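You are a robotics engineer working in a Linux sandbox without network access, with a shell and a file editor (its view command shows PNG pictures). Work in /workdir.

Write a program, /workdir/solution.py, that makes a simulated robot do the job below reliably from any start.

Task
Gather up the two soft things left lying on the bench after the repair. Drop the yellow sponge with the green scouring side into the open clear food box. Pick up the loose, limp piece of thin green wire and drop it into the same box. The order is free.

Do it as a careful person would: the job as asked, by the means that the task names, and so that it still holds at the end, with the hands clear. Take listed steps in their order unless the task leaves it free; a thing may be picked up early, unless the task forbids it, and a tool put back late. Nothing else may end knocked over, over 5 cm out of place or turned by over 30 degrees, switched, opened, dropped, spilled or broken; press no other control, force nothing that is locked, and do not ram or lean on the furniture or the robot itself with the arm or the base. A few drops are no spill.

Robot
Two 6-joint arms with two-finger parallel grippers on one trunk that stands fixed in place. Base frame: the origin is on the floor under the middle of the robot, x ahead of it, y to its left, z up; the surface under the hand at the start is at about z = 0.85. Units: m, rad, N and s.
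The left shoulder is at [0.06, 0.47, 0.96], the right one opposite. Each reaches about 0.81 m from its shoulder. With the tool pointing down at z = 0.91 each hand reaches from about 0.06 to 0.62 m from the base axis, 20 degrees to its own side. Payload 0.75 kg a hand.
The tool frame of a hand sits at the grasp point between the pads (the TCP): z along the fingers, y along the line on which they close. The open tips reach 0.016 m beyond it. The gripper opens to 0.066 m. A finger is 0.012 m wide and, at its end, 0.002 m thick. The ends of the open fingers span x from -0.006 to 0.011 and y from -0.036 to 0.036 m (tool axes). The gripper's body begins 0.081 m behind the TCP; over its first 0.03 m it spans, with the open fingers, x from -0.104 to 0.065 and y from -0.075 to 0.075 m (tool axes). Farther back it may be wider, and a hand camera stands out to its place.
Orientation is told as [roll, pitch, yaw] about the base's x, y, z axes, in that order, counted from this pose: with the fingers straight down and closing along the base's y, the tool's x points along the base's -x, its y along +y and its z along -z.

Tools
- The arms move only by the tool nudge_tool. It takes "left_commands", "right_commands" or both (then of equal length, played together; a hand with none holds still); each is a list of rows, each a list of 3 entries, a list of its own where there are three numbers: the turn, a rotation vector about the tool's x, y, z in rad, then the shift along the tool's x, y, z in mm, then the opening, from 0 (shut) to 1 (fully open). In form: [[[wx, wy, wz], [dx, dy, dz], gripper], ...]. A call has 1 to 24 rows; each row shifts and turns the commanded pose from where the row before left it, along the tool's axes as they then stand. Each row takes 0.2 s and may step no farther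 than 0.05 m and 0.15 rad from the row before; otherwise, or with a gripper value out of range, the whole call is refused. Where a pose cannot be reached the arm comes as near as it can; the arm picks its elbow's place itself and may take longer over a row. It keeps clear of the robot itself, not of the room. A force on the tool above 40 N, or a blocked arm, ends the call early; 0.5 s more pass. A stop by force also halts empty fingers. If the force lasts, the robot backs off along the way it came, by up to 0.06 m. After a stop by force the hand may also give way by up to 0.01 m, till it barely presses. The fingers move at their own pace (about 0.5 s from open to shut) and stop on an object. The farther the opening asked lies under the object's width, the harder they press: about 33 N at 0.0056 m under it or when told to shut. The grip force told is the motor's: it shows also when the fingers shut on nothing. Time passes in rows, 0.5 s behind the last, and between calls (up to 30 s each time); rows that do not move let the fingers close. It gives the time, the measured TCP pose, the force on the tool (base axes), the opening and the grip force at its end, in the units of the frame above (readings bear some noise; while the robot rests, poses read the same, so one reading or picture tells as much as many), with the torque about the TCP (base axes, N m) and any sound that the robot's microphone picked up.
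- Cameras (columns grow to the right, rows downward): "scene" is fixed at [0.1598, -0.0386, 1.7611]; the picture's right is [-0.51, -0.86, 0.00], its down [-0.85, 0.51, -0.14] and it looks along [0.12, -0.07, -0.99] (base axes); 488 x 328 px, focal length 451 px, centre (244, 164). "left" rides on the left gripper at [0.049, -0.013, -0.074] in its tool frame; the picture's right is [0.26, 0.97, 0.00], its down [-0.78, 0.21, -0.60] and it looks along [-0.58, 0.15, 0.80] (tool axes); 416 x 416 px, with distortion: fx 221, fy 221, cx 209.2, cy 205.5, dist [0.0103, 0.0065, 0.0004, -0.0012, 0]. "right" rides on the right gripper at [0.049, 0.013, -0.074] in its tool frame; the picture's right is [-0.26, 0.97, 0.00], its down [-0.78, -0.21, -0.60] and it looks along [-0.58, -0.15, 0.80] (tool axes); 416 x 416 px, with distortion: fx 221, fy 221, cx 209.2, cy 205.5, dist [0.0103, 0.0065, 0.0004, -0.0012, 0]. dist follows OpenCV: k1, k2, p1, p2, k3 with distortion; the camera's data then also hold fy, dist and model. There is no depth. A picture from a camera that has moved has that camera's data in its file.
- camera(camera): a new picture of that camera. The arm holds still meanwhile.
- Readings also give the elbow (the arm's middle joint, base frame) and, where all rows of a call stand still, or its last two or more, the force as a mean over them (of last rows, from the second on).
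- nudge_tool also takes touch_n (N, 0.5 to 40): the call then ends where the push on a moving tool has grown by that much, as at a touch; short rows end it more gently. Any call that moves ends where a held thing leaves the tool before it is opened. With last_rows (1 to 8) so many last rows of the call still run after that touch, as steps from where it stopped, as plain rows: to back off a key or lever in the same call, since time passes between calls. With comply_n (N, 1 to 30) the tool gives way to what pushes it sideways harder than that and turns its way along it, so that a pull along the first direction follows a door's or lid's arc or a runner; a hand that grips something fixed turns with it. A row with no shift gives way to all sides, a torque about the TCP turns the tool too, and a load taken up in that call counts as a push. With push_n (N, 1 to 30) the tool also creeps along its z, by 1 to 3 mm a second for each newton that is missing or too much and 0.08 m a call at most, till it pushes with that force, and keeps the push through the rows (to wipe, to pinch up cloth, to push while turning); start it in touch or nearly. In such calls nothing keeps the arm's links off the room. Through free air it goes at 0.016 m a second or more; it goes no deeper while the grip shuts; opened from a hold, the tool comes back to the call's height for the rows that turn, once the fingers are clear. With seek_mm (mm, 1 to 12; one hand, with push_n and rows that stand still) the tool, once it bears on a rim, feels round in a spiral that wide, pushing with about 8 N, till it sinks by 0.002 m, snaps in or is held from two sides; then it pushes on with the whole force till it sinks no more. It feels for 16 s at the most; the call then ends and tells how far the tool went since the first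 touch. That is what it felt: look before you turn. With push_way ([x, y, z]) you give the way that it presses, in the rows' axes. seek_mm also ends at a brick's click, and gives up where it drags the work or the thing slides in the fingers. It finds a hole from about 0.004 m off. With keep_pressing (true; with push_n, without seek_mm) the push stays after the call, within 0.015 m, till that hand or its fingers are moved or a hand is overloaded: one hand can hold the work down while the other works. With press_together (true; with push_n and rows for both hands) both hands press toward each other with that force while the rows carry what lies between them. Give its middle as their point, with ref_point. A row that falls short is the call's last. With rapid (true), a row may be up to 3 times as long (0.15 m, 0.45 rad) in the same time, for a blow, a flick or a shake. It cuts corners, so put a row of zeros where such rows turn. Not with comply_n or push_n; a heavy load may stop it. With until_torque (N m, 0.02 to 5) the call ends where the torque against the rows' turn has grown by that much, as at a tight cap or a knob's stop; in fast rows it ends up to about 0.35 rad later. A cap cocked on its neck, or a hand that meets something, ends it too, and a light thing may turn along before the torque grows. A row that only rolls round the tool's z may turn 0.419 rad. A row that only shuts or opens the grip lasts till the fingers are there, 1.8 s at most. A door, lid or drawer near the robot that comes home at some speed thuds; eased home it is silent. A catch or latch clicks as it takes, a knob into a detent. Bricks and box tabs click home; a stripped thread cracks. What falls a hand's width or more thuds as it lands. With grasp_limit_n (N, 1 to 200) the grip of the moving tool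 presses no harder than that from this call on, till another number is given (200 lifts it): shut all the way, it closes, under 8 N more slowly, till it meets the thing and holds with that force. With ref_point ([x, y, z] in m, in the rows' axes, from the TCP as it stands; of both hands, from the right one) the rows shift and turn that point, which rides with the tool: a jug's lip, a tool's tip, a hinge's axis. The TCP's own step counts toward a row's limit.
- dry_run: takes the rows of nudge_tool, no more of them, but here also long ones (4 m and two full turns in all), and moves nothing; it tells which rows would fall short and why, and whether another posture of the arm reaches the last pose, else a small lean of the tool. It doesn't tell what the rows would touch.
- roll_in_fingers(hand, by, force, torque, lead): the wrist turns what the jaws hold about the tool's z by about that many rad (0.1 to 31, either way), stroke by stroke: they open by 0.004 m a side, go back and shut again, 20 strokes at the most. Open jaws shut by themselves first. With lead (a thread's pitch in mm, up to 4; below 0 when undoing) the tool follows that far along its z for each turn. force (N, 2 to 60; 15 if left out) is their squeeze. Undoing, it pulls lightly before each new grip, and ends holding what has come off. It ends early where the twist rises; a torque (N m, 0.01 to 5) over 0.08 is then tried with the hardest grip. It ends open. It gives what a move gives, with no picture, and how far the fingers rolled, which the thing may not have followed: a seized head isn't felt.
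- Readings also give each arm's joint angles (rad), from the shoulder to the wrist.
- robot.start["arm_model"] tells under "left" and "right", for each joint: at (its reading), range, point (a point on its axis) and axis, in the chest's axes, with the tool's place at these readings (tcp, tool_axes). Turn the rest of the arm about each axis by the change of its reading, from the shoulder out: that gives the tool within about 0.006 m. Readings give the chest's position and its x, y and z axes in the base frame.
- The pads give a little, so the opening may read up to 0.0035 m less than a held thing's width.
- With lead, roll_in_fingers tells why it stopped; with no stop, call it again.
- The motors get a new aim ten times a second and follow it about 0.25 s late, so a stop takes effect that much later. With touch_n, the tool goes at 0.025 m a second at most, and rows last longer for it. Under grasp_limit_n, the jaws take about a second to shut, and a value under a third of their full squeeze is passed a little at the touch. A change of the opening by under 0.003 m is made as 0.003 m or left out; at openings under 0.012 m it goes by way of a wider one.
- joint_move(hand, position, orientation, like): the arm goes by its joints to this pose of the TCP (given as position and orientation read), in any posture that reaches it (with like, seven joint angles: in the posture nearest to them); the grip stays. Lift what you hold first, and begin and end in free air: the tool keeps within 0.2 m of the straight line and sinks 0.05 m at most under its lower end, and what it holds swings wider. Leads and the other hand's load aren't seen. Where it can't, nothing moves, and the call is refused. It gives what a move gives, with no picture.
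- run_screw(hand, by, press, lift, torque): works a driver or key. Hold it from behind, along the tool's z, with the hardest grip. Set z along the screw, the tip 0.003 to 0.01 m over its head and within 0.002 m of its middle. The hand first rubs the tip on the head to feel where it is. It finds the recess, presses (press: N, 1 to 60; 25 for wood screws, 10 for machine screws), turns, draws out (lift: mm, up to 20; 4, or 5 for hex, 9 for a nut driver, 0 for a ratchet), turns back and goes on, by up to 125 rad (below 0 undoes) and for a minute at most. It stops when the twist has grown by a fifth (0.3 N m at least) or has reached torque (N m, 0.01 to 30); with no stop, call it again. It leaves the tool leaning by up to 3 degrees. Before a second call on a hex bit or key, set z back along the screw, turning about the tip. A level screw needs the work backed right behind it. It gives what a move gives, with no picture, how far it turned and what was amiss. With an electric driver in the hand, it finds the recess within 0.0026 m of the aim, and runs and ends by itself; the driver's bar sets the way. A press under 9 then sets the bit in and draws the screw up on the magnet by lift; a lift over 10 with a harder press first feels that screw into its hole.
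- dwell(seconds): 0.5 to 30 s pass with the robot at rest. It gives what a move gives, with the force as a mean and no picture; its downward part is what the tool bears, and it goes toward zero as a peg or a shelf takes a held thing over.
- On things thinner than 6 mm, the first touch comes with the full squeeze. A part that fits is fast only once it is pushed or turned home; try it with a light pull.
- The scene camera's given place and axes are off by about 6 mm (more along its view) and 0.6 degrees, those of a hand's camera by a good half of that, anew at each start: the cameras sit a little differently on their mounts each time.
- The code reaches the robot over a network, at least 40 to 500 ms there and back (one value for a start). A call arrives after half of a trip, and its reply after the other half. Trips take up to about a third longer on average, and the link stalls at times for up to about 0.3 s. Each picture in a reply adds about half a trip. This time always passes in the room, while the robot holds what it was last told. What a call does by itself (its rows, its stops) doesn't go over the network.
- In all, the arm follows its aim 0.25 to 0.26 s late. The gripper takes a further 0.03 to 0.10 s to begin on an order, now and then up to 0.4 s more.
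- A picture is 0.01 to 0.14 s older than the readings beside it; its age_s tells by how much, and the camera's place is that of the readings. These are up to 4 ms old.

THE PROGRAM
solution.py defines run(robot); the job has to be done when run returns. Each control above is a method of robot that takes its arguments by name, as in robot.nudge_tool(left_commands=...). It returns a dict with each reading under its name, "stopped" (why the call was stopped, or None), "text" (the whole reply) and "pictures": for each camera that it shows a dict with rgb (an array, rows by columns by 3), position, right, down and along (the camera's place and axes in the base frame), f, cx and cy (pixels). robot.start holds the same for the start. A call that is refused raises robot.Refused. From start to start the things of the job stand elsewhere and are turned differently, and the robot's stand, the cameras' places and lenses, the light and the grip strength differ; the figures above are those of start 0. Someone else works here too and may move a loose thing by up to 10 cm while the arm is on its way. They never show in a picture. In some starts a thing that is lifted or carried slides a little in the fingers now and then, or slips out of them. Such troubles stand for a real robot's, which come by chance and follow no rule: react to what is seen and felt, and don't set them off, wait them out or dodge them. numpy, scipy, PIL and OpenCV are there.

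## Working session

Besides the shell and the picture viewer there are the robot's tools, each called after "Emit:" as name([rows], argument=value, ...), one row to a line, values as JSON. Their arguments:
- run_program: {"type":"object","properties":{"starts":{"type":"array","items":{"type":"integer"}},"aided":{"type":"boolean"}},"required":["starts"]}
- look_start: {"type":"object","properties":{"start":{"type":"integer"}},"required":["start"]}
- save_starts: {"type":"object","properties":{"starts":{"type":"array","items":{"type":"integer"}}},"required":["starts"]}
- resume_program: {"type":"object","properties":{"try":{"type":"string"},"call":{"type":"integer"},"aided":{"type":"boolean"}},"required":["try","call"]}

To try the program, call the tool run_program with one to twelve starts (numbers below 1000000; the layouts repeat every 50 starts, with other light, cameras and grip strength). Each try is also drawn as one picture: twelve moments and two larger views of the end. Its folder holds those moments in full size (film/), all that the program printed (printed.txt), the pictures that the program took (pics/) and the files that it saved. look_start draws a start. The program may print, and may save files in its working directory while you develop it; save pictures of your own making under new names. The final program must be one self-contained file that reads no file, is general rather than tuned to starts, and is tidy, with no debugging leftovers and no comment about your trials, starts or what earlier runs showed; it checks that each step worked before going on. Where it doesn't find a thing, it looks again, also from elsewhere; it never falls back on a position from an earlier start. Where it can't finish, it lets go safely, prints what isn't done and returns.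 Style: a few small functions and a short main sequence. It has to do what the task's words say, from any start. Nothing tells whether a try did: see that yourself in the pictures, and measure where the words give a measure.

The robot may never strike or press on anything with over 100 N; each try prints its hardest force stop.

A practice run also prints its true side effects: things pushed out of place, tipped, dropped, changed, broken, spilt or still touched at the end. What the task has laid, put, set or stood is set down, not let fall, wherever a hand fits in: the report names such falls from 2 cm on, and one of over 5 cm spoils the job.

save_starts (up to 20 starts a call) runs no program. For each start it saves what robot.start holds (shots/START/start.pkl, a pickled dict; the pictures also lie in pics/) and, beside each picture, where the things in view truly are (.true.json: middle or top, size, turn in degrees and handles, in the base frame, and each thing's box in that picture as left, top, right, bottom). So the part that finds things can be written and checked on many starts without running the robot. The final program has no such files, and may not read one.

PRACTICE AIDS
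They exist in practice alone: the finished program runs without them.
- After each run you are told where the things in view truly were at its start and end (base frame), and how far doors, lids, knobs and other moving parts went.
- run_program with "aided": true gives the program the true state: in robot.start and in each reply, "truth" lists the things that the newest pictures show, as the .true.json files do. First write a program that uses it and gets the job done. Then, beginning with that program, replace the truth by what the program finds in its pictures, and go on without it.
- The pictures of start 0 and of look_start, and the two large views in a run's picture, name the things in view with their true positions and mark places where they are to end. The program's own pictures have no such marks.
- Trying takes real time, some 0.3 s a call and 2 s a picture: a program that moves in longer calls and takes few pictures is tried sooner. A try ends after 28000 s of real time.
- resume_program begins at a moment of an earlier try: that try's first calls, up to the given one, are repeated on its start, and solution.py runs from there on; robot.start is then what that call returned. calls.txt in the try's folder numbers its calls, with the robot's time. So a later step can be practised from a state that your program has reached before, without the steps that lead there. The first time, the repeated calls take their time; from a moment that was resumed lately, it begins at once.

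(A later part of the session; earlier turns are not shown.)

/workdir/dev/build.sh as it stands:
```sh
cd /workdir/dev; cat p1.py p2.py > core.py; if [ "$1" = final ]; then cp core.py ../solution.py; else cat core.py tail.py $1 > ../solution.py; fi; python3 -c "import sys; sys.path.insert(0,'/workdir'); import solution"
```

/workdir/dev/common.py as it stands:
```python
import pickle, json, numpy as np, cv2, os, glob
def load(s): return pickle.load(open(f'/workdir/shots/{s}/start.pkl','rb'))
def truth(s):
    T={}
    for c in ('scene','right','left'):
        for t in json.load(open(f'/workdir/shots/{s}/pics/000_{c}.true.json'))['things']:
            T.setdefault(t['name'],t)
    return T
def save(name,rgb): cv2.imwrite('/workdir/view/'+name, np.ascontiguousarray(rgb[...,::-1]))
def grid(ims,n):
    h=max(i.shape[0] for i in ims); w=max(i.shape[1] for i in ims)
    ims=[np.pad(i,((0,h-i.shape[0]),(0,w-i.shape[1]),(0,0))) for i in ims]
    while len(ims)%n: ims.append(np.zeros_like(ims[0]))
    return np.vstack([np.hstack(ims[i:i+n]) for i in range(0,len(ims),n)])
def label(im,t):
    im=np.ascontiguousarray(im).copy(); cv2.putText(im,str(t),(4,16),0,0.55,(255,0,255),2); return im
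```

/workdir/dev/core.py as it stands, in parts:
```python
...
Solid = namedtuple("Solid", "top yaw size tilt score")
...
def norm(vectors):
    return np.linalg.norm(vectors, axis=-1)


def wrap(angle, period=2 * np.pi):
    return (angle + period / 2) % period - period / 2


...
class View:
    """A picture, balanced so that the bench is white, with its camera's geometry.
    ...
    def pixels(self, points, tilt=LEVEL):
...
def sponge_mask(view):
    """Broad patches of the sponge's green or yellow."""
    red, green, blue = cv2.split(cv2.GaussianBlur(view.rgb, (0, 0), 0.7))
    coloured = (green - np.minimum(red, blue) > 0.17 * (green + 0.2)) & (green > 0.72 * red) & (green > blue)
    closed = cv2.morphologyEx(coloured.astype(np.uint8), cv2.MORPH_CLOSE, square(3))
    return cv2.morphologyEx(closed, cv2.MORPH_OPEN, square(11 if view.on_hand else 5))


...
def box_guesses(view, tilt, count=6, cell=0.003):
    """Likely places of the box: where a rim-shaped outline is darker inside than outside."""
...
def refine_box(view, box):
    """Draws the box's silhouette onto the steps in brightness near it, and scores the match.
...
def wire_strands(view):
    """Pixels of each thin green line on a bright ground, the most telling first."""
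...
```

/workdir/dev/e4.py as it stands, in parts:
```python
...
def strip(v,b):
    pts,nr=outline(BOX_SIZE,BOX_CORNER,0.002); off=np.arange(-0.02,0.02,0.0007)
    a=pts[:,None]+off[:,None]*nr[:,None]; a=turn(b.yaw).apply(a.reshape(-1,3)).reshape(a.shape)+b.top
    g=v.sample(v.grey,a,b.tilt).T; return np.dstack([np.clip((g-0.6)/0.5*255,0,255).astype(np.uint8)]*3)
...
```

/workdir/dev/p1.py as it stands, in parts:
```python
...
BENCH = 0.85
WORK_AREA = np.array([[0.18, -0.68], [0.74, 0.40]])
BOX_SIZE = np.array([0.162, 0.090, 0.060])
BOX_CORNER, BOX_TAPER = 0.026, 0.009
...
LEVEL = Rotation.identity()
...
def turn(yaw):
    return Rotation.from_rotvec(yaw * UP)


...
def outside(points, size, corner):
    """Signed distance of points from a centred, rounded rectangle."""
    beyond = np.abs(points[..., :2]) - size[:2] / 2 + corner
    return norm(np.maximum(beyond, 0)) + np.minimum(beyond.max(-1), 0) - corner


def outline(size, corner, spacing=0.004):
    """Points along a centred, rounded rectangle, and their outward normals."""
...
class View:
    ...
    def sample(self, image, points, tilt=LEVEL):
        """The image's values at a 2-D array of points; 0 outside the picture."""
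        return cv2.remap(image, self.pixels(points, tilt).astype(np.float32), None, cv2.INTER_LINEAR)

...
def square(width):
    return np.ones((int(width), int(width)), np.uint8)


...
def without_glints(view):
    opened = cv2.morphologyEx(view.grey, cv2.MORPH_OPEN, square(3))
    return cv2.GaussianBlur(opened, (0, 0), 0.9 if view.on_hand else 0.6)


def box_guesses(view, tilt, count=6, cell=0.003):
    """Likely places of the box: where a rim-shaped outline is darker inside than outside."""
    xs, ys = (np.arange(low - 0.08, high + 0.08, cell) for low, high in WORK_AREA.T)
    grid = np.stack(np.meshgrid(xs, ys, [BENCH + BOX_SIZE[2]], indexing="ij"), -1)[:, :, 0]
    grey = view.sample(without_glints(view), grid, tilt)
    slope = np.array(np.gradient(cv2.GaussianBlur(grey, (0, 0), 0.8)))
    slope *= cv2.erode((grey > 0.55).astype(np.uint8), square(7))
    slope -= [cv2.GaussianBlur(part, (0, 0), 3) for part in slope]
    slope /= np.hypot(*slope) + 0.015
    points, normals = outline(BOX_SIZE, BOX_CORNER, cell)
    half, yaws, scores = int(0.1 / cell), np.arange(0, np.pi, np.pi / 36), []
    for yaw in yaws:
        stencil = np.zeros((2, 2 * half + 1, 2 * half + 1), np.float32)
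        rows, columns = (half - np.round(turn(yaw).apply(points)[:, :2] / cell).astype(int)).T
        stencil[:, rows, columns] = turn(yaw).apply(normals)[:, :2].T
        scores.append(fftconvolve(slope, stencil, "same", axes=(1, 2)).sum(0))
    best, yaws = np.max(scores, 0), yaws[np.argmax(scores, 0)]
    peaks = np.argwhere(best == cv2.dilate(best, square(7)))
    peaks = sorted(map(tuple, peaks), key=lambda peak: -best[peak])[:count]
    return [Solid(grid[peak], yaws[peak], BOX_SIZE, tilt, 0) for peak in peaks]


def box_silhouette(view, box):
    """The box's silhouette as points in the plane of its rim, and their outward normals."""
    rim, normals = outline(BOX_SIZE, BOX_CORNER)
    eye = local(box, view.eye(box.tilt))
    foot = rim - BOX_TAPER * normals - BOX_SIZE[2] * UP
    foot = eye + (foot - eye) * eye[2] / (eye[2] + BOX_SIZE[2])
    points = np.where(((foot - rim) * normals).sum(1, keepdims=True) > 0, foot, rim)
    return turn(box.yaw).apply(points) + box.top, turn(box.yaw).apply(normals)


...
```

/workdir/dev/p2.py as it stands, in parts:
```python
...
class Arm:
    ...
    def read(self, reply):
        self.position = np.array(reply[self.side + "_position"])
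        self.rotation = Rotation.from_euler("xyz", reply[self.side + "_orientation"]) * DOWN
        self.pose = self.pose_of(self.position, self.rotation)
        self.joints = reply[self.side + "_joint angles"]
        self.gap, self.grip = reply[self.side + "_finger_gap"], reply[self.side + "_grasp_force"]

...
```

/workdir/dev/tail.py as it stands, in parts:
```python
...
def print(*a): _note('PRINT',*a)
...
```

View /workdir/view/a.png

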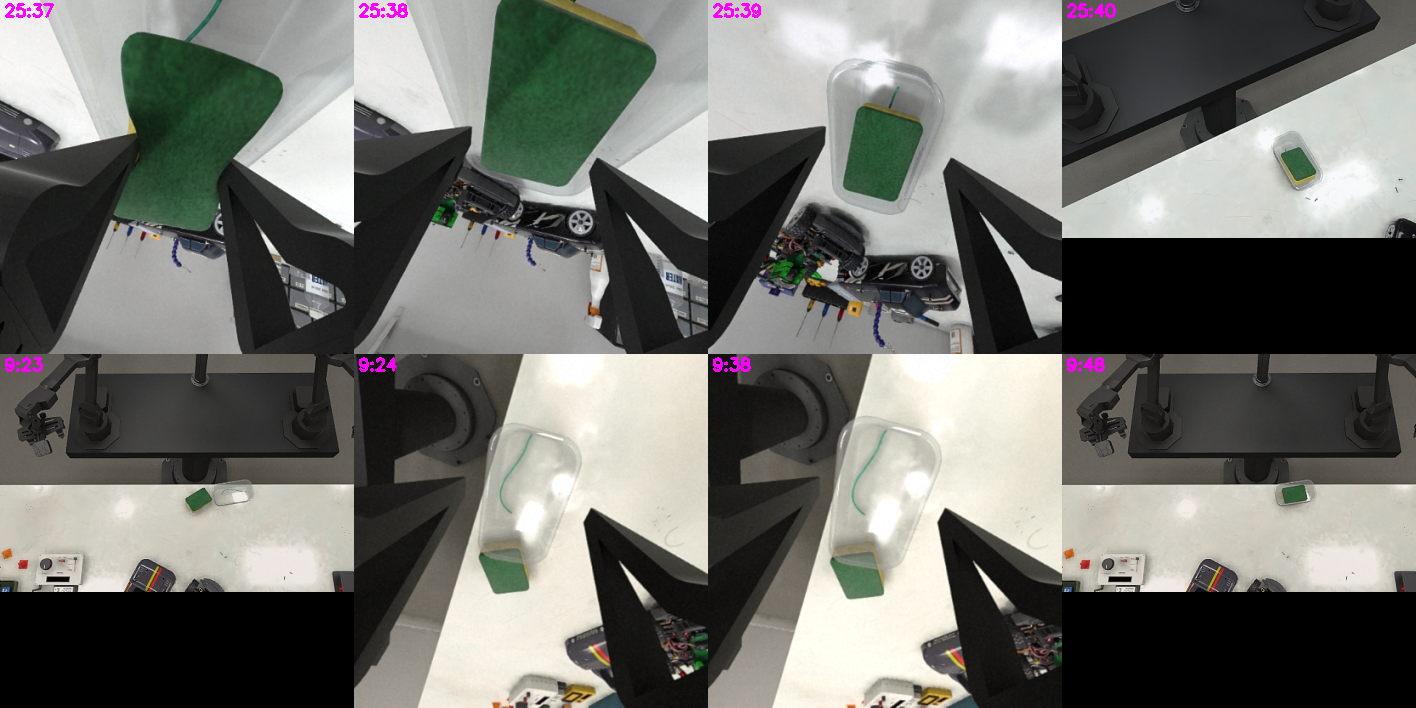

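```bash
cd /workdir/dev; awk '/t2[12][0-9]\./{f=1} /t24[0-9]\./{f=0} f' ../runs/016_start0/notes.txt | grep -v TRUE | tail -14 | cut -c1-130; cat > /tmp/z.py <<'EOF'
import sys; sys.path.insert(0,'/workdir/dev')
from common import *; import core as c
def L(r): return pickle.load(open(f'/workdir/runs/{r}/log.pkl','rb'))
b=L('016_start9')
for i in (24,25,26,38,48):
    e=b[i]; v=c.View(e['pic'],None if e['cam']=='scene' else np.array(e['read'][e['cam']+'_position']))
    print(i,[(np.round(g.top[:2]*1000).astype(int).tolist(),int(np.degrees(g.yaw)),round(float(c.refine_box(v,g).score),2)) for g in c.box_guesses(v,c.LEVEL,8)])
    g=c.Solid(np.array([.370,.135,.911]),np.radians(99),c.BOX_SIZE,c.LEVEL,0); r=c.refine_box(v,g); print('   hint',r.top.round(3),round(r.score,2), round(c.refine_box(v,r).score,2))
a=L('016_start0'); last=None
for e in a:
    for t in e['truth'] or []:
        if t['name']=='radio transmitter' and t['centre']!=last: last=t['centre']; print(e['n'],e['who'],last,t.get('size'),t.get('top_z'))
EOF
python3 /tmp/z.py
```

```text
     find_wire n411 mid[ 446 -570  850] span127
151 t225.8 r park<locate [ 244.8 -559.2 1096. ] [ 1  1 17] Fz 7.1 gap 0.0658 0.1  
152 t226.8 r park<locate [ 243.  -560.9 1096.1] [ 1  1 17] Fz 4.2 gap 0.0658 0.1  
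153 t231.1 r look_at<inspect [ 315.9  -68.9 1020.2] [ -1   0 -14] Fz -7.6 gap 0.0658 0.1  
154 PIC 53 right look_at<inspect
     find_box top[351 -82 911] yaw165.6 tilt[ 2.7 -1.3] h60 s0.84
     wire_is_in False
155 t236.4 r look_at<pick_wire [ 418.4 -585.8  986. ] [ 1  1 21] Fz -5.2 gap 0.0658 0.0  
156 PIC 54 right look_at<pick_wire
     find_wire n157 mid[ 706 -640  850] span79
157 t239.9 r pick_wire<fetch [ 699.6 -640.8  901.1] [ -2 -30  -1] Fz -0.9 gap 0.0198 0.1  
158 PIC 55 right pick_wire<fetch
     find_wire None
PRINT Starting over: the wire is not where it was
24 [([298, -304], 90, 0.36), ([628, -430], 95, 0.0), ([295, -286], 90, 0.35), ([298, -337], 90, 0.34), ([388, 56], 90, 0.19), ([301, -481], 90, 0.29), ([298, -391], 90, 0.27), ([301, -508], 90, 0.21)]
   hint [0.392 0.151 0.921] 0.23 0.24
25 [([664, -409], 175, 0.22), ([295, -337], 90, 0.41), ([388, 50], 90, 0.13), ([631, -439], 90, 0.0), ([298, -442], 90, 0.22), ([298, -388], 90, 0.3), ([298, -478], 90, 0.28), ([298, -412], 90, 0.34)]
   hint [0.378 0.141 0.913] 0.29 0.29
26 [([298, -280], 90, 0.32), ([625, -421], 90, 0.0), ([301, -439], 90, 0.25), ([298, -262], 90, 0.37), ([382, 104], 100, 0.72), ([298, -340], 90, 0.32), ([298, -310], 90, 0.33), ([298, -325], 90, 0.32)]
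   hint [0.386 0.148 0.917] 0.31 0.3
38 [([298, -274], 90, 0.36), ([622, -418], 95, 0.0), ([298, -256], 90, 0.38), ([304, -673], 90, 0.27), ([298, -304], 90, 0.35), ([382, 104], 100, 0.75), ([298, -331], 90, 0.3), ([397, -337], 90, 0.0)]
   hint [0.385 0.144 0.915] 0.28 0.28
48 [([670, -532], 90, 0.09), ([670, -511], 90, 0.14), ([640, -535], 95, 0.32), ([685, -475], 0, 0.38), ([640, -511], 90, 0.2), ([571, -520], 90, 0.2), ([652, -511], 90, 0.19), ([691, -535], 84, 0.12)]
   hint [0.372 0.135 0.911] 0.58 0.58
25 look_at<locate [0.646, -0.6, 0.893] [0.17, 0.154, 0.085] None
158 pick_wire<fetch [0.65, -0.602, 0.893] [0.17, 0.154, 0.085] None
164 look_at<locate [0.65, -0.603, 0.893] [0.17, 0.154, 0.085] None
205 pick_wire<fetch [0.652, -0.603, 0.893] [0.17, 0.154, 0.085] None
```

```bash
cd /workdir/dev; python3 - <<'EOF'
from common import *
import numpy as np
P={k:np.array([truth(s)[k]['centre'][:2] for s in range(35) if k in truth(s)]) for k in('sponge','food box','green wire')}
for k,v in P.items(): print(k,len(v),v.min(0),v.max(0))
def prefixed(p): return sorted(glob.glob(f'/workdir/runs/{p}*'))
S=[];H=[]
for d in sum([prefixed(p) for p in('011','013','014','015','016')],[]):
    try: log=pickle.load(open(d+'/log.pkl','rb'))
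    except Exception as e: continue
    box=None; seen=set()
    for i,e in enumerate(log):
        cur=None
        for t in e.get('truth') or []:
            if t['name']=='food box': cur=t
        if cur is None or cur['centre'][2]>0.885: continue
        sp=[tuple(np.round(t['centre'],2)) for t in e['truth'] if t['name']=='sponge']
        key=(e['cam'],e['who'][:14],tuple(np.round(cur['centre'],2)),tuple(sp),None if e['cam']=='scene' else tuple(np.round(e['pic']['position'],2)))
        if key in seen: continue
        seen.add(key)
        rec=dict(name=f"{d.split('/')[-1]}:{i}",pic=e['pic'],true=np.array(cur['centre']),yaw=np.radians(cur['yaw']),who=e['who'])
        if e['cam']=='scene': S.append(rec)
        elif 'inspect' in e['who']: rec['pivot']=np.array(e['read'][e['cam']+'_position']); H.append(rec)
for s in range(35):
    t=truth(s).get('food box')
    if t: S.append(dict(name=f'shot{s}',pic=load(s)['pictures']['scene'],true=np.array(t['centre']),yaw=np.radians(t['yaw']),who='start'))
print(len(S),len(H)); pickle.dump((S,H),open('boxset.pkl','wb'))
EOF
cat > t4.py <<'EOF'
from common import *; import core as c, time, sys
from multiprocessing import Pool
S,H=pickle.load(open('boxset.pkl','rb'))
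def one(r):
    v=c.View(r['pic'],r.get('pivot')); t=time.time()
    near=None
    if 'pivot' in r or len(sys.argv)>1:
        rs=np.random.RandomState(1); near=c.Solid(np.r_[r['true'][:2]+[0.018,-0.018],0.91],r['yaw']+0.03,c.BOX_SIZE,c.LEVEL,0)
    try: G=c.box_guesses(v,near) if hasattr(c,'NEW') else c.box_guesses(v,c.LEVEL)
    except TypeError: G=c.box_guesses(v,near)
    B=[c.refine_box(v,g) for g in G]
    ok=lambda b: c.norm((b.top-r['true'])[:2])<0.03 and abs(c.wrap(b.yaw-r['yaw'],np.pi))<0.2
    return r['name'],r['who'][:10],max([b.score for b in B if ok(b)],default=0),max([b.score for b in B if not ok(b)],default=0),time.time()-t
if __name__=='__main__':
  for nm,D in (('scene',S),('hand',H)):
    R=Pool(os.cpu_count()).map(one,D)
    print(nm,len(R),'true pct',np.percentile([r[2] for r in R],[0,5,25,50]).round(2),'false pct',np.percentile([r[3] for r in R],[50,90,100]).round(2),'t',np.mean([r[4] for r in R]).round(2))
    print('  ',[(r[0],r[1],round(float(r[2]),2),round(float(r[3]),2)) for r in R if r[2]<max(0.5,r[3]+0.1)])
EOF
nproc; OMP_NUM_THREADS=1 python3 t4.py
```

```text
sponge 35 [ 0.318 -0.463] [ 0.562 -0.137]
food box 35 [ 0.303 -0.216] [0.518 0.138]
green wire 32 [ 0.463 -0.268] [ 0.563 -0.068]
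95 56
2
scene 95 true pct [0.   0.   0.79 0.92] false pct [0.32 0.4  0.45] t 0.3
   [('014_start0:30', 'look_from_', 0.0, 0.05), ('014_start4:54', 'look_from_', 0.0, 0.24), ('014_start53:16', 'look_from_', 0.37, 0.28), ('016_start0:47', 'look_from_', 0.0, 0.11), ('016_start17:37', 'look_from_', 0.0, 0.17), ('016_start22:16', 'look_from_', 0.33, 0.23), ('016_start4:26', 'look_from_', 0.0, 0.24), ('016_start9:48', 'look_from_', 0.0, 0.38), ('shot6', 'start', 0.47, 0.26), ('shot28', 'start', 0.48, 0.28)]
hand 56 true pct [0.   0.   0.79 0.86] false pct [0.29 0.4  0.45] t 0.39
   [('016_start9:20', 'look_at<in', 0.0, 0.36), ('016_start9:21', 'look_at<in', 0.0, 0.45), ('016_start9:22', 'look_at<in', 0.0, 0.35), ('016_start9:24', 'look_at<in', 0.0, 0.36), ('016_start9:28', 'look_at<in', 0.0, 0.35)]
```

```bash
cd /workdir/dev; cp p1.py p1_old.py; cp p2.py p2_old.py; python3 - <<'EOF'
s=open('p1.py').read()
a=s.index('def box_guesses'); b=s.index('def box_silhouette')
s=s[:a]+'''NEW=1
import os
ERO=int(os.environ.get('ERO',7)); POW=float(os.environ.get('POW',1)); NMS=int(os.environ.get('NMS',7))
def box_guesses(view, near, count=6, cell=0.003):
    """Likely places of the box: where a rim-shaped outline is darker inside than outside."""
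    area = WORK_AREA if near is None else near.top[:2] + [[-0.04], [0.04]]
    xs, ys = (np.arange(low - 0.099, high + 0.099, cell) for low, high in area.T)
    grid = np.stack(np.meshgrid(xs, ys, [BENCH + BOX_SIZE[2]], indexing="ij"), -1)[:, :, 0]
    grey = view.sample(without_glints(view), grid)
    slope = np.array(np.gradient(cv2.GaussianBlur(grey, (0, 0), 0.8)))
    slope *= cv2.erode((grey > 0.55).astype(np.uint8), square(ERO))
    slope -= [cv2.GaussianBlur(part, (0, 0), 3) for part in slope]
    slope /= np.hypot(*slope) + 0.015
    points, normals = outline(BOX_SIZE, BOX_CORNER, cell)
    quarters = 2 * (points[:, 0] > 0) + (points[:, 1] > 0)
    half, yaws, scores = round(0.099 / cell), np.arange(0, np.pi, np.pi / 36), []
    for yaw in yaws:
        stencils = np.zeros((4, 2, 2 * half + 1, 2 * half + 1), np.float32)
        rows, columns = (half - np.round(turn(yaw).apply(points)[:, :2] / cell).astype(int)).T
        stencils[quarters, :, rows, columns] = turn(yaw).apply(normals)[:, :2]
        scores.append((np.array([fftconvolve(slope, st, "valid", axes=(1, 2)).sum(0) for st in stencils]).clip(0) ** POW).sum(0))
    best, yaws = np.max(scores, 0), yaws[np.argmax(scores, 0)]
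    peaks = np.argwhere(best == cv2.dilate(best, square(NMS)))
    peaks = sorted(map(tuple, peaks), key=lambda peak: -best[peak])[:count]
    return [Solid(grid[half:, half:][peak], yaws[peak], BOX_SIZE, LEVEL, 0) for peak in peaks]


'''+s[b:]
open('p1.py','w').write(s)
EOF
sh build.sh; for cfg in "7 1 7" "7 0.5 7" "3 0.5 7" ; do set -- $cfg; echo "== $cfg"; ERO=$1 POW=$2 NMS=$3 OMP_NUM_THREADS=1 python3 t4.py | cut -c1-600; done
```

```text
== 7 1 7
scene 95 true pct [0.   0.   0.79 0.92] false pct [0.32 0.41 0.45] t 0.54
   [('014_start0:30', 'look_from_', 0.0, 0.08), ('014_start4:54', 'look_from_', 0.0, 0.24), ('014_start53:16', 'look_from_', 0.37, 0.28), ('016_start0:47', 'look_from_', 0.0, 0.11), ('016_start17:37', 'look_from_', 0.0, 0.17), ('016_start22:16', 'look_from_', 0.33, 0.23), ('016_start4:26', 'look_from_', 0.0, 0.24), ('016_start9:44', 'look_from_', 0.0, 0.38), ('016_start9:48', 'look_from_', 0.0, 0.38), ('shot6', 'start', 0.47, 0.26), ('shot28', 'start', 0.48, 0.28)]
hand 56 true pct [0.   0.64 0.78 0.85] false pct [0.28 0.36 0.41] t 0.38
   [('016_start0:34', 'look_at<in', 0.47, 0.3), ('016_start9:21', 'look_at<in', 0.0, 0.26), ('016_start9:28', 'look_at<in', 0.0, 0.38)]
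== 7 0.5 7
scene 95 true pct [0.   0.   0.79 0.92] false pct [0.31 0.41 0.45] t 0.52
   [('014_start0:30', 'look_from_', 0.0, 0.08), ('014_start4:54', 'look_from_', 0.0, 0.24), ('014_start53:16', 'look_from_', 0.37, 0.28), ('016_start0:47', 'look_from_', 0.0, 0.11), ('016_start17:37', 'look_from_', 0.0, 0.17), ('016_start22:16', 'look_from_', 0.0, 0.21), ('016_start4:26', 'look_from_', 0.0, 0.24), ('shot6', 'start', 0.47, 0.26), ('shot28', 'start', 0.48, 0.14)]
hand 56 true pct [0.   0.17 0.78 0.84] false pct [0.27 0.35 0.41] t 0.39
   [('016_start9:20', 'look_at<in', 0.2, 0.18), ('016_start9:21', 'look_at<in', 0.39, 0.26), ('016_start9:22', 'look_at<in', 0.09, 0.17), ('016_start9:24', 'look_at<in', 0.0, 0.39), ('016_start9:28', 'look_at<in', 0.0, 0.38)]
== 3 0.5 7
scene 95 true pct [0.   0.   0.79 0.92] false pct [0.31 0.41 0.45] t 0.53
   [('014_start0:30', 'look_from_', 0.0, 0.05), ('014_start4:54', 'look_from_', 0.0, 0.24), ('014_start53:16', 'look_from_', 0.0, 0.13), ('016_start0:47', 'look_from_', 0.0, 0.08), ('016_start17:37', 'look_from_', 0.0, 0.21), ('016_start22:16', 'look_from_', 0.0, 0.05), ('016_start4:26', 'look_from_', 0.0, 0.24), ('shot6', 'start', 0.47, 0.06), ('shot28', 'start', 0.48, 0.13)]
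hand 56 true pct [0.59 0.69 0.78 0.84] false pct [0.26 0.39 0.45] t 0.38
   []
```

```bash
cd /workdir/dev; cat > /tmp/z.py <<'EOF'
import sys; sys.path.insert(0,'/workdir/dev')
from common import *; import core as c
S,H=pickle.load(open('boxset.pkl','rb')); ims=[]
for r in S:
    if r['name'] in('014_start0:30','014_start4:54','014_start53:16','016_start17:37','016_start22:16','016_start4:26','shot6','shot28'):
        v=c.View(r['pic']); x,y=v.pixels(np.r_[r['true'][:2],0.9][None])[0].astype(int)
        g=c.Solid(np.r_[r['true'][:2],0.91],r['yaw'],c.BOX_SIZE,c.LEVEL,0); b=c.refine_box(v,g)
        print(r['name'],round(b.score,2),((b.top-g.top)*1000).round())
        im=np.pad(r['pic']['rgb'],((60,60),(60,60),(0,0)))[y:y+120,x:x+120]
        ims.append(label(cv2.resize(im,None,fx=3,fy=3,interpolation=cv2.INTER_CUBIC),r['name']))
save('a.png',grid(ims,4))
EOF
python3 /tmp/z.py
```

```text
014_start0:30 0.39 [-5.  6.  3.]
014_start4:54 0.13 [ 6. -3. -2.]
014_start53:16 0.37 [-9. -1. -2.]
016_start17:37 0 [-5.  2.  0.]
016_start22:16 0.33 [ 4. -7. -1.]
016_start4:26 0.27 [ 7. -3. -0.]
shot6 0.47 [ 9.  1. -1.]
shot28 0.48 [-2. -1. -0.]
```

View /workdir/view/a.png

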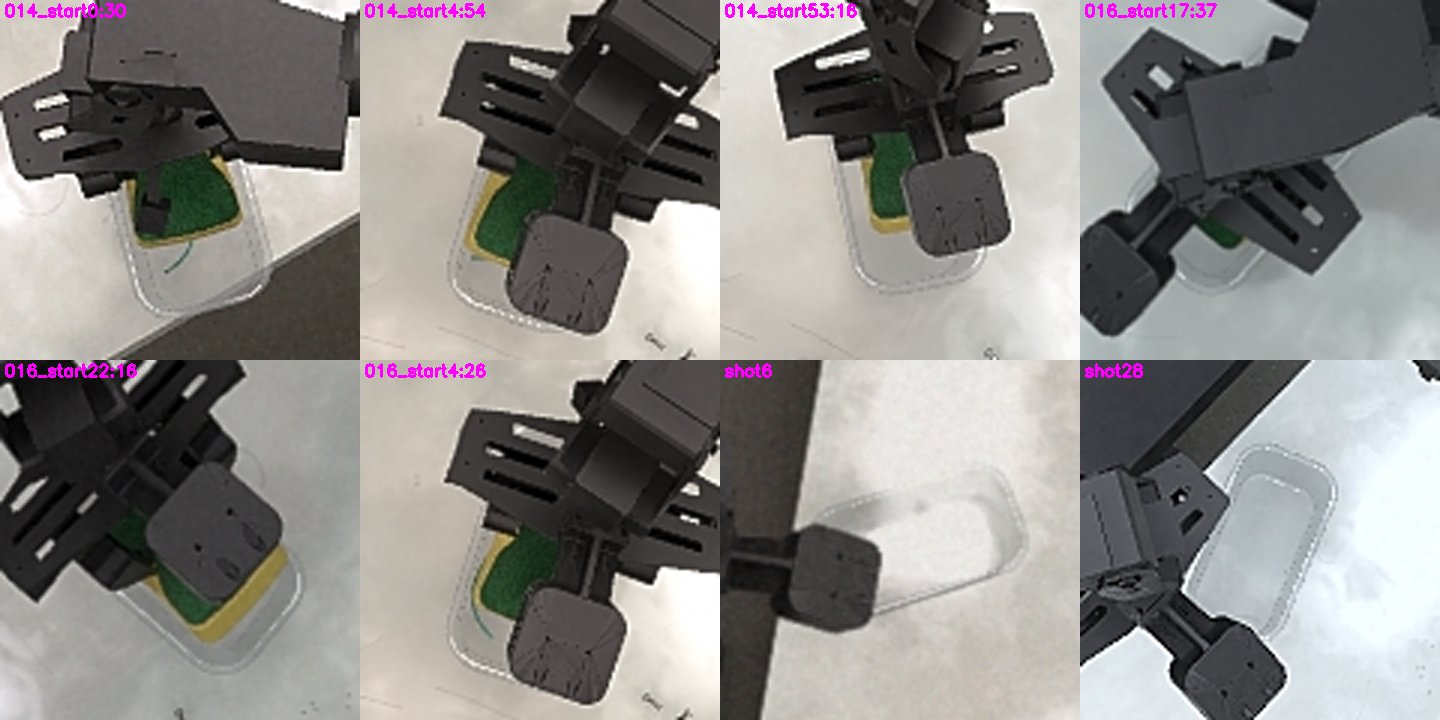

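```bash
cd /workdir/dev; cat > jumps.py <<'EOF'
import glob,re,sys,numpy as np
for d in sorted(glob.glob('/workdir/runs/*')):
    if d.split('/')[-1][:3]<sys.argv[1]: continue
    try: L=open(d+'/notes.txt').read().split('\n')
    except Exception: continue
    T={}; hist=[]
    for l in L:
        m=re.match(r'(\d+) t([\d.]+) (\w) (\S*) \[([^\]]*)\]',l)
        if m: hist.append((m.group(2),m.group(3),m.group(4)[:22],np.array(m.group(5).split(),float).round().astype(int).tolist()))
        m=re.match(r'\s+TRUE (\w+ ?\w*) \(([^)]*)\)(.*)',l)
        if m:
            k=m.group(1).strip(); p=np.array(eval(m.group(2))); z={'food box':.881,'sponge':.867,'green wire':.852}[k]
            if k in T and np.linalg.norm(p-T[k][0])>0.02 and p[2]<=z and T[k][0][2]<=z: print(d.split('/')[-1],k,T[k][0][:2],T[k][1],'->',p[:2],m.group(3),hist[-2:])
            T[k]=(p,m.group(3))
EOF
python3 jumps.py 000 | grep -v "^0\(18\|25\).*wire" | cut -c1-260 | head -20; ls ../runs | wc -l
```

```text
013_start4 food box [0.46  0.059]  150.0 0 -> [0.463 0.118]  149.0 0 [('27.3', 'r', '', [514, -49, 1001]), ('29.6', 'r', '', [517, -63, 904])]
56
```

```bash
cd /workdir/dev; ls ../runs | head -24 | tr '\n' ' '; for r in 008_start53 013_start4 014_start53 014_start4; do echo "== $r"; ls ../runs/$r | tr '\n' ' '; grep -B3 "TRUE food box" ../runs/$r/notes.txt | cut -c1-110 | head -24; done
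```

```text
003_start0 004_start0 004_start2 004_start4 005_start0 005_start4 006_start4 007_start4 008_start0 008_start53 009_start0 009_start4 010_start4 011_start1 011_start12 011_start2 011_start4 011_start7 011_start9 012_start0 012_start7 013_start1 013_start4 013_start9 == 008_start53
D.pkl calls.txt film film.png log.pkl notes.txt pics printed.txt solution.py == 013_start4
calls.txt film film.png log.pkl notes.txt pics printed.txt res.txt solution.py       TRUE sponge (0.326, -0.251, 0.866) 0.882
      TRUE food box (0.46, 0.059, 0.88) 150.0 0
--
17 PIC 3 right 
      TRUE green wire (0.511, -0.06, 0.98) 0.987
18 t29.6 r  [516.7 -63.  904.2] [  0 -10  42] Fz 3.1 gap 0.002 1.0  
      TRUE food box (0.463, 0.118, 0.88) 149.0 0
== 014_start53
calls.txt film film.png log.pkl notes.txt pics printed.txt solution.py       TRUE sponge (0.478, -0.358, 0.866) 0.882
      TRUE food box (0.436, -0.038, 0.88) 5.0 0
== 014_start4
calls.txt film film.png log.pkl notes.txt pics printed.txt solution.py       TRUE sponge (0.326, -0.251, 0.866) 0.882
      TRUE food box (0.46, 0.059, 0.88) 150.0 0
--
      TRUE green wire (0.452, 0.038, 0.892) 0.9
55 PIC 10 left drop_in<deliver
56 t73.4 l set_opening<drop_in [453.3  45.5 916.8] [ -4 -14 -38] Fz 2.0 gap 0.0238 0.1  
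      TRUE food box (0.46, 0.058, 0.88) 150.0 0
--
      TRUE sponge (0.464, 0.05, 0.926) 0.947
211 t242.2 l close_in<drop_in [461.4  58.2 940.4] [ -4 -12 -30] Fz 3.9 gap 0.0431 3.9  
      TRUE sponge (0.463, 0.05, 0.918) 0.94
      TRUE food box (0.459, 0.058, 0.88) 150.0 0
      TRUE green wire (0.456, 0.049, 0.855) 0.855
212 t243.0 l close_in<drop_in [461.7  58.4 937.6] [ -4 -13 -30] Fz 4.8 gap 0.0431 4.0  
      TRUE sponge (0.463, 0.05, 0.916) 0.94
      TRUE food box (0.459, 0.058, 0.88) 151.0 0
--
      TRUE sponge (0.463, 0.049, 0.916) 0.94
214 t244.5 l close_in<drop_in [462.5  58.2 936.2] [ -4 -13 -30] Fz 5.5 gap 0.0431 4.4  
      TRUE sponge (0.464, 0.049, 0.915) 0.94
      TRUE food box (0.459, 0.057, 0.88) 151.0 0
```

```bash
cd /workdir/dev; cat > /tmp/z.py <<'EOF'
import sys; sys.path.insert(0,'/workdir/dev')
from common import *; import core as c
def L(r): return pickle.load(open(f'/workdir/runs/{r}/log.pkl','rb'))
a=L('016_start0'); b=L('016_start16')
def f(e,t,k=0.9):
    im=e['pic']['rgb'].copy(); v=c.View(e['pic'],np.array(e['read'][e['cam']+'_position']))
    if t[0]=='0':
        for s in c.wire_strands(v): im[s[:,1],s[:,0]]=(255,0,0)
    else:
        for ct in cv2.findContours(c.sponge_mask(v),cv2.RETR_EXTERNAL,cv2.CHAIN_APPROX_NONE)[0]: im[ct[:,0,1],ct[:,0,0]]=(255,0,0)
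    return label(cv2.resize(im,None,fx=k,fy=k,interpolation=cv2.INTER_AREA),t)
save('a.png',grid([f(a[54],'0:54')]+[f(b[i],f'16:{i}') for i in (54,56,57)],4))
EOF
python3 /tmp/z.py; grep -A14 "PIC 54 " ../runs/016_start16/notes.txt | grep -v close_in| cut -c1-130;  grep -A2 "PIC 5[67] " ../runs/016_start16/notes.txt | cut -c1-130; grep "TRUE sponge" ../runs/016_start16/notes.txt | tail -3; grep -B8 -A8 "set_opening<set_down" ../runs/016_start16/notes.txt | tail -19 | cut -c1-130
```

```text
218 PIC 54 left pick_sponge<fetch
     find_sponge top[402 -70 885] yaw118.8 tilt[-1.6 -0.2] h32 s0.96
222 PIC 55 left pick_sponge<fetch
     find_sponge top[402 -70 884] yaw118.7 tilt[-1.7 -0. ] h32 s0.85
225 PIC 56 left pick_sponge<fetch
     find_sponge top[400 -72 883] yaw118.8 tilt[-4.5  2.7] h32 s0.64
      TRUE sponge (0.403, -0.071, 0.867) 0.883
225 PIC 56 left pick_sponge<fetch
     find_sponge top[400 -72 883] yaw118.8 tilt[-4.5  2.7] h32 s0.64
226 t310.1 l close_in<pick_sponge [398.8 -66.8 905.2] [  0 -25 -61] Fz 6.5 gap 0.0659 0.1  
--
230 PIC 57 left pick_sponge<fetch
     find_sponge None
PRINT Starting over: the sponge is not where it was
      TRUE sponge (0.388, -0.068, 0.871) 0.894
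      TRUE sponge (0.388, -0.067, 0.871) 0.895
      TRUE sponge (0.39, -0.056, 0.883) 0.915
     find_wire n45 mid[410  -2 850] span105
--
204 t280.4 r close_in<set_down [404.9 -68.3 911.7] [  0   0 124] Fz 5.7 gap 0.0433 3.5  
      TRUE sponge (0.408, -0.069, 0.888) 0.907
205 t281.6 r close_in<set_down [405.3 -68.1 893.1] [  0   0 124] Fz 5.5 gap 0.0433 4.1  
      TRUE sponge (0.408, -0.068, 0.869) 0.888
206 t282.6 r close_in<set_down [404.2 -67.9 888.6] [  0   0 124] Fz 5.4 gap 0.0433 3.9  
      TRUE sponge (0.407, -0.068, 0.867) 0.884
207 t283.5 r close_in<set_down [403.7 -68.6 885. ] [  0   0 124] Fz 7.5 gap 0.0437 5.4  
      TRUE sponge (0.407, -0.069, 0.866) 0.882
208 t284.7 r set_opening<set_down [403.  -69.5 882.3] [  1   0 124] Fz 1.1 gap 0.0655 0.7  
      TRUE sponge (0.405, -0.07, 0.866) 0.882
209 t286.7 r rise<set_down [403.5 -69.9 967.6] [  2   1 124] Fz -8.1 gap 0.0655 0.1  
      TRUE sponge (0.403, -0.072, 0.866) 0.882
210 t290.4 r park<clear_away [ 239.4 -563.1 1095.9] [ 1  1 18] Fz -8.6 gap 0.0655 0.0  
211 t291.4 r park<clear_away [ 240.7 -560.3 1096.8] [ 1  1 17] Fz 2.6 gap 0.0655 0.0  
212 PIC 51 scene look_from_above
     find_box top[531  30 909] yaw7.0 tilt[0. 0.] h60 s1.00
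     find_wire n98 mid[567  49 850] span152
```

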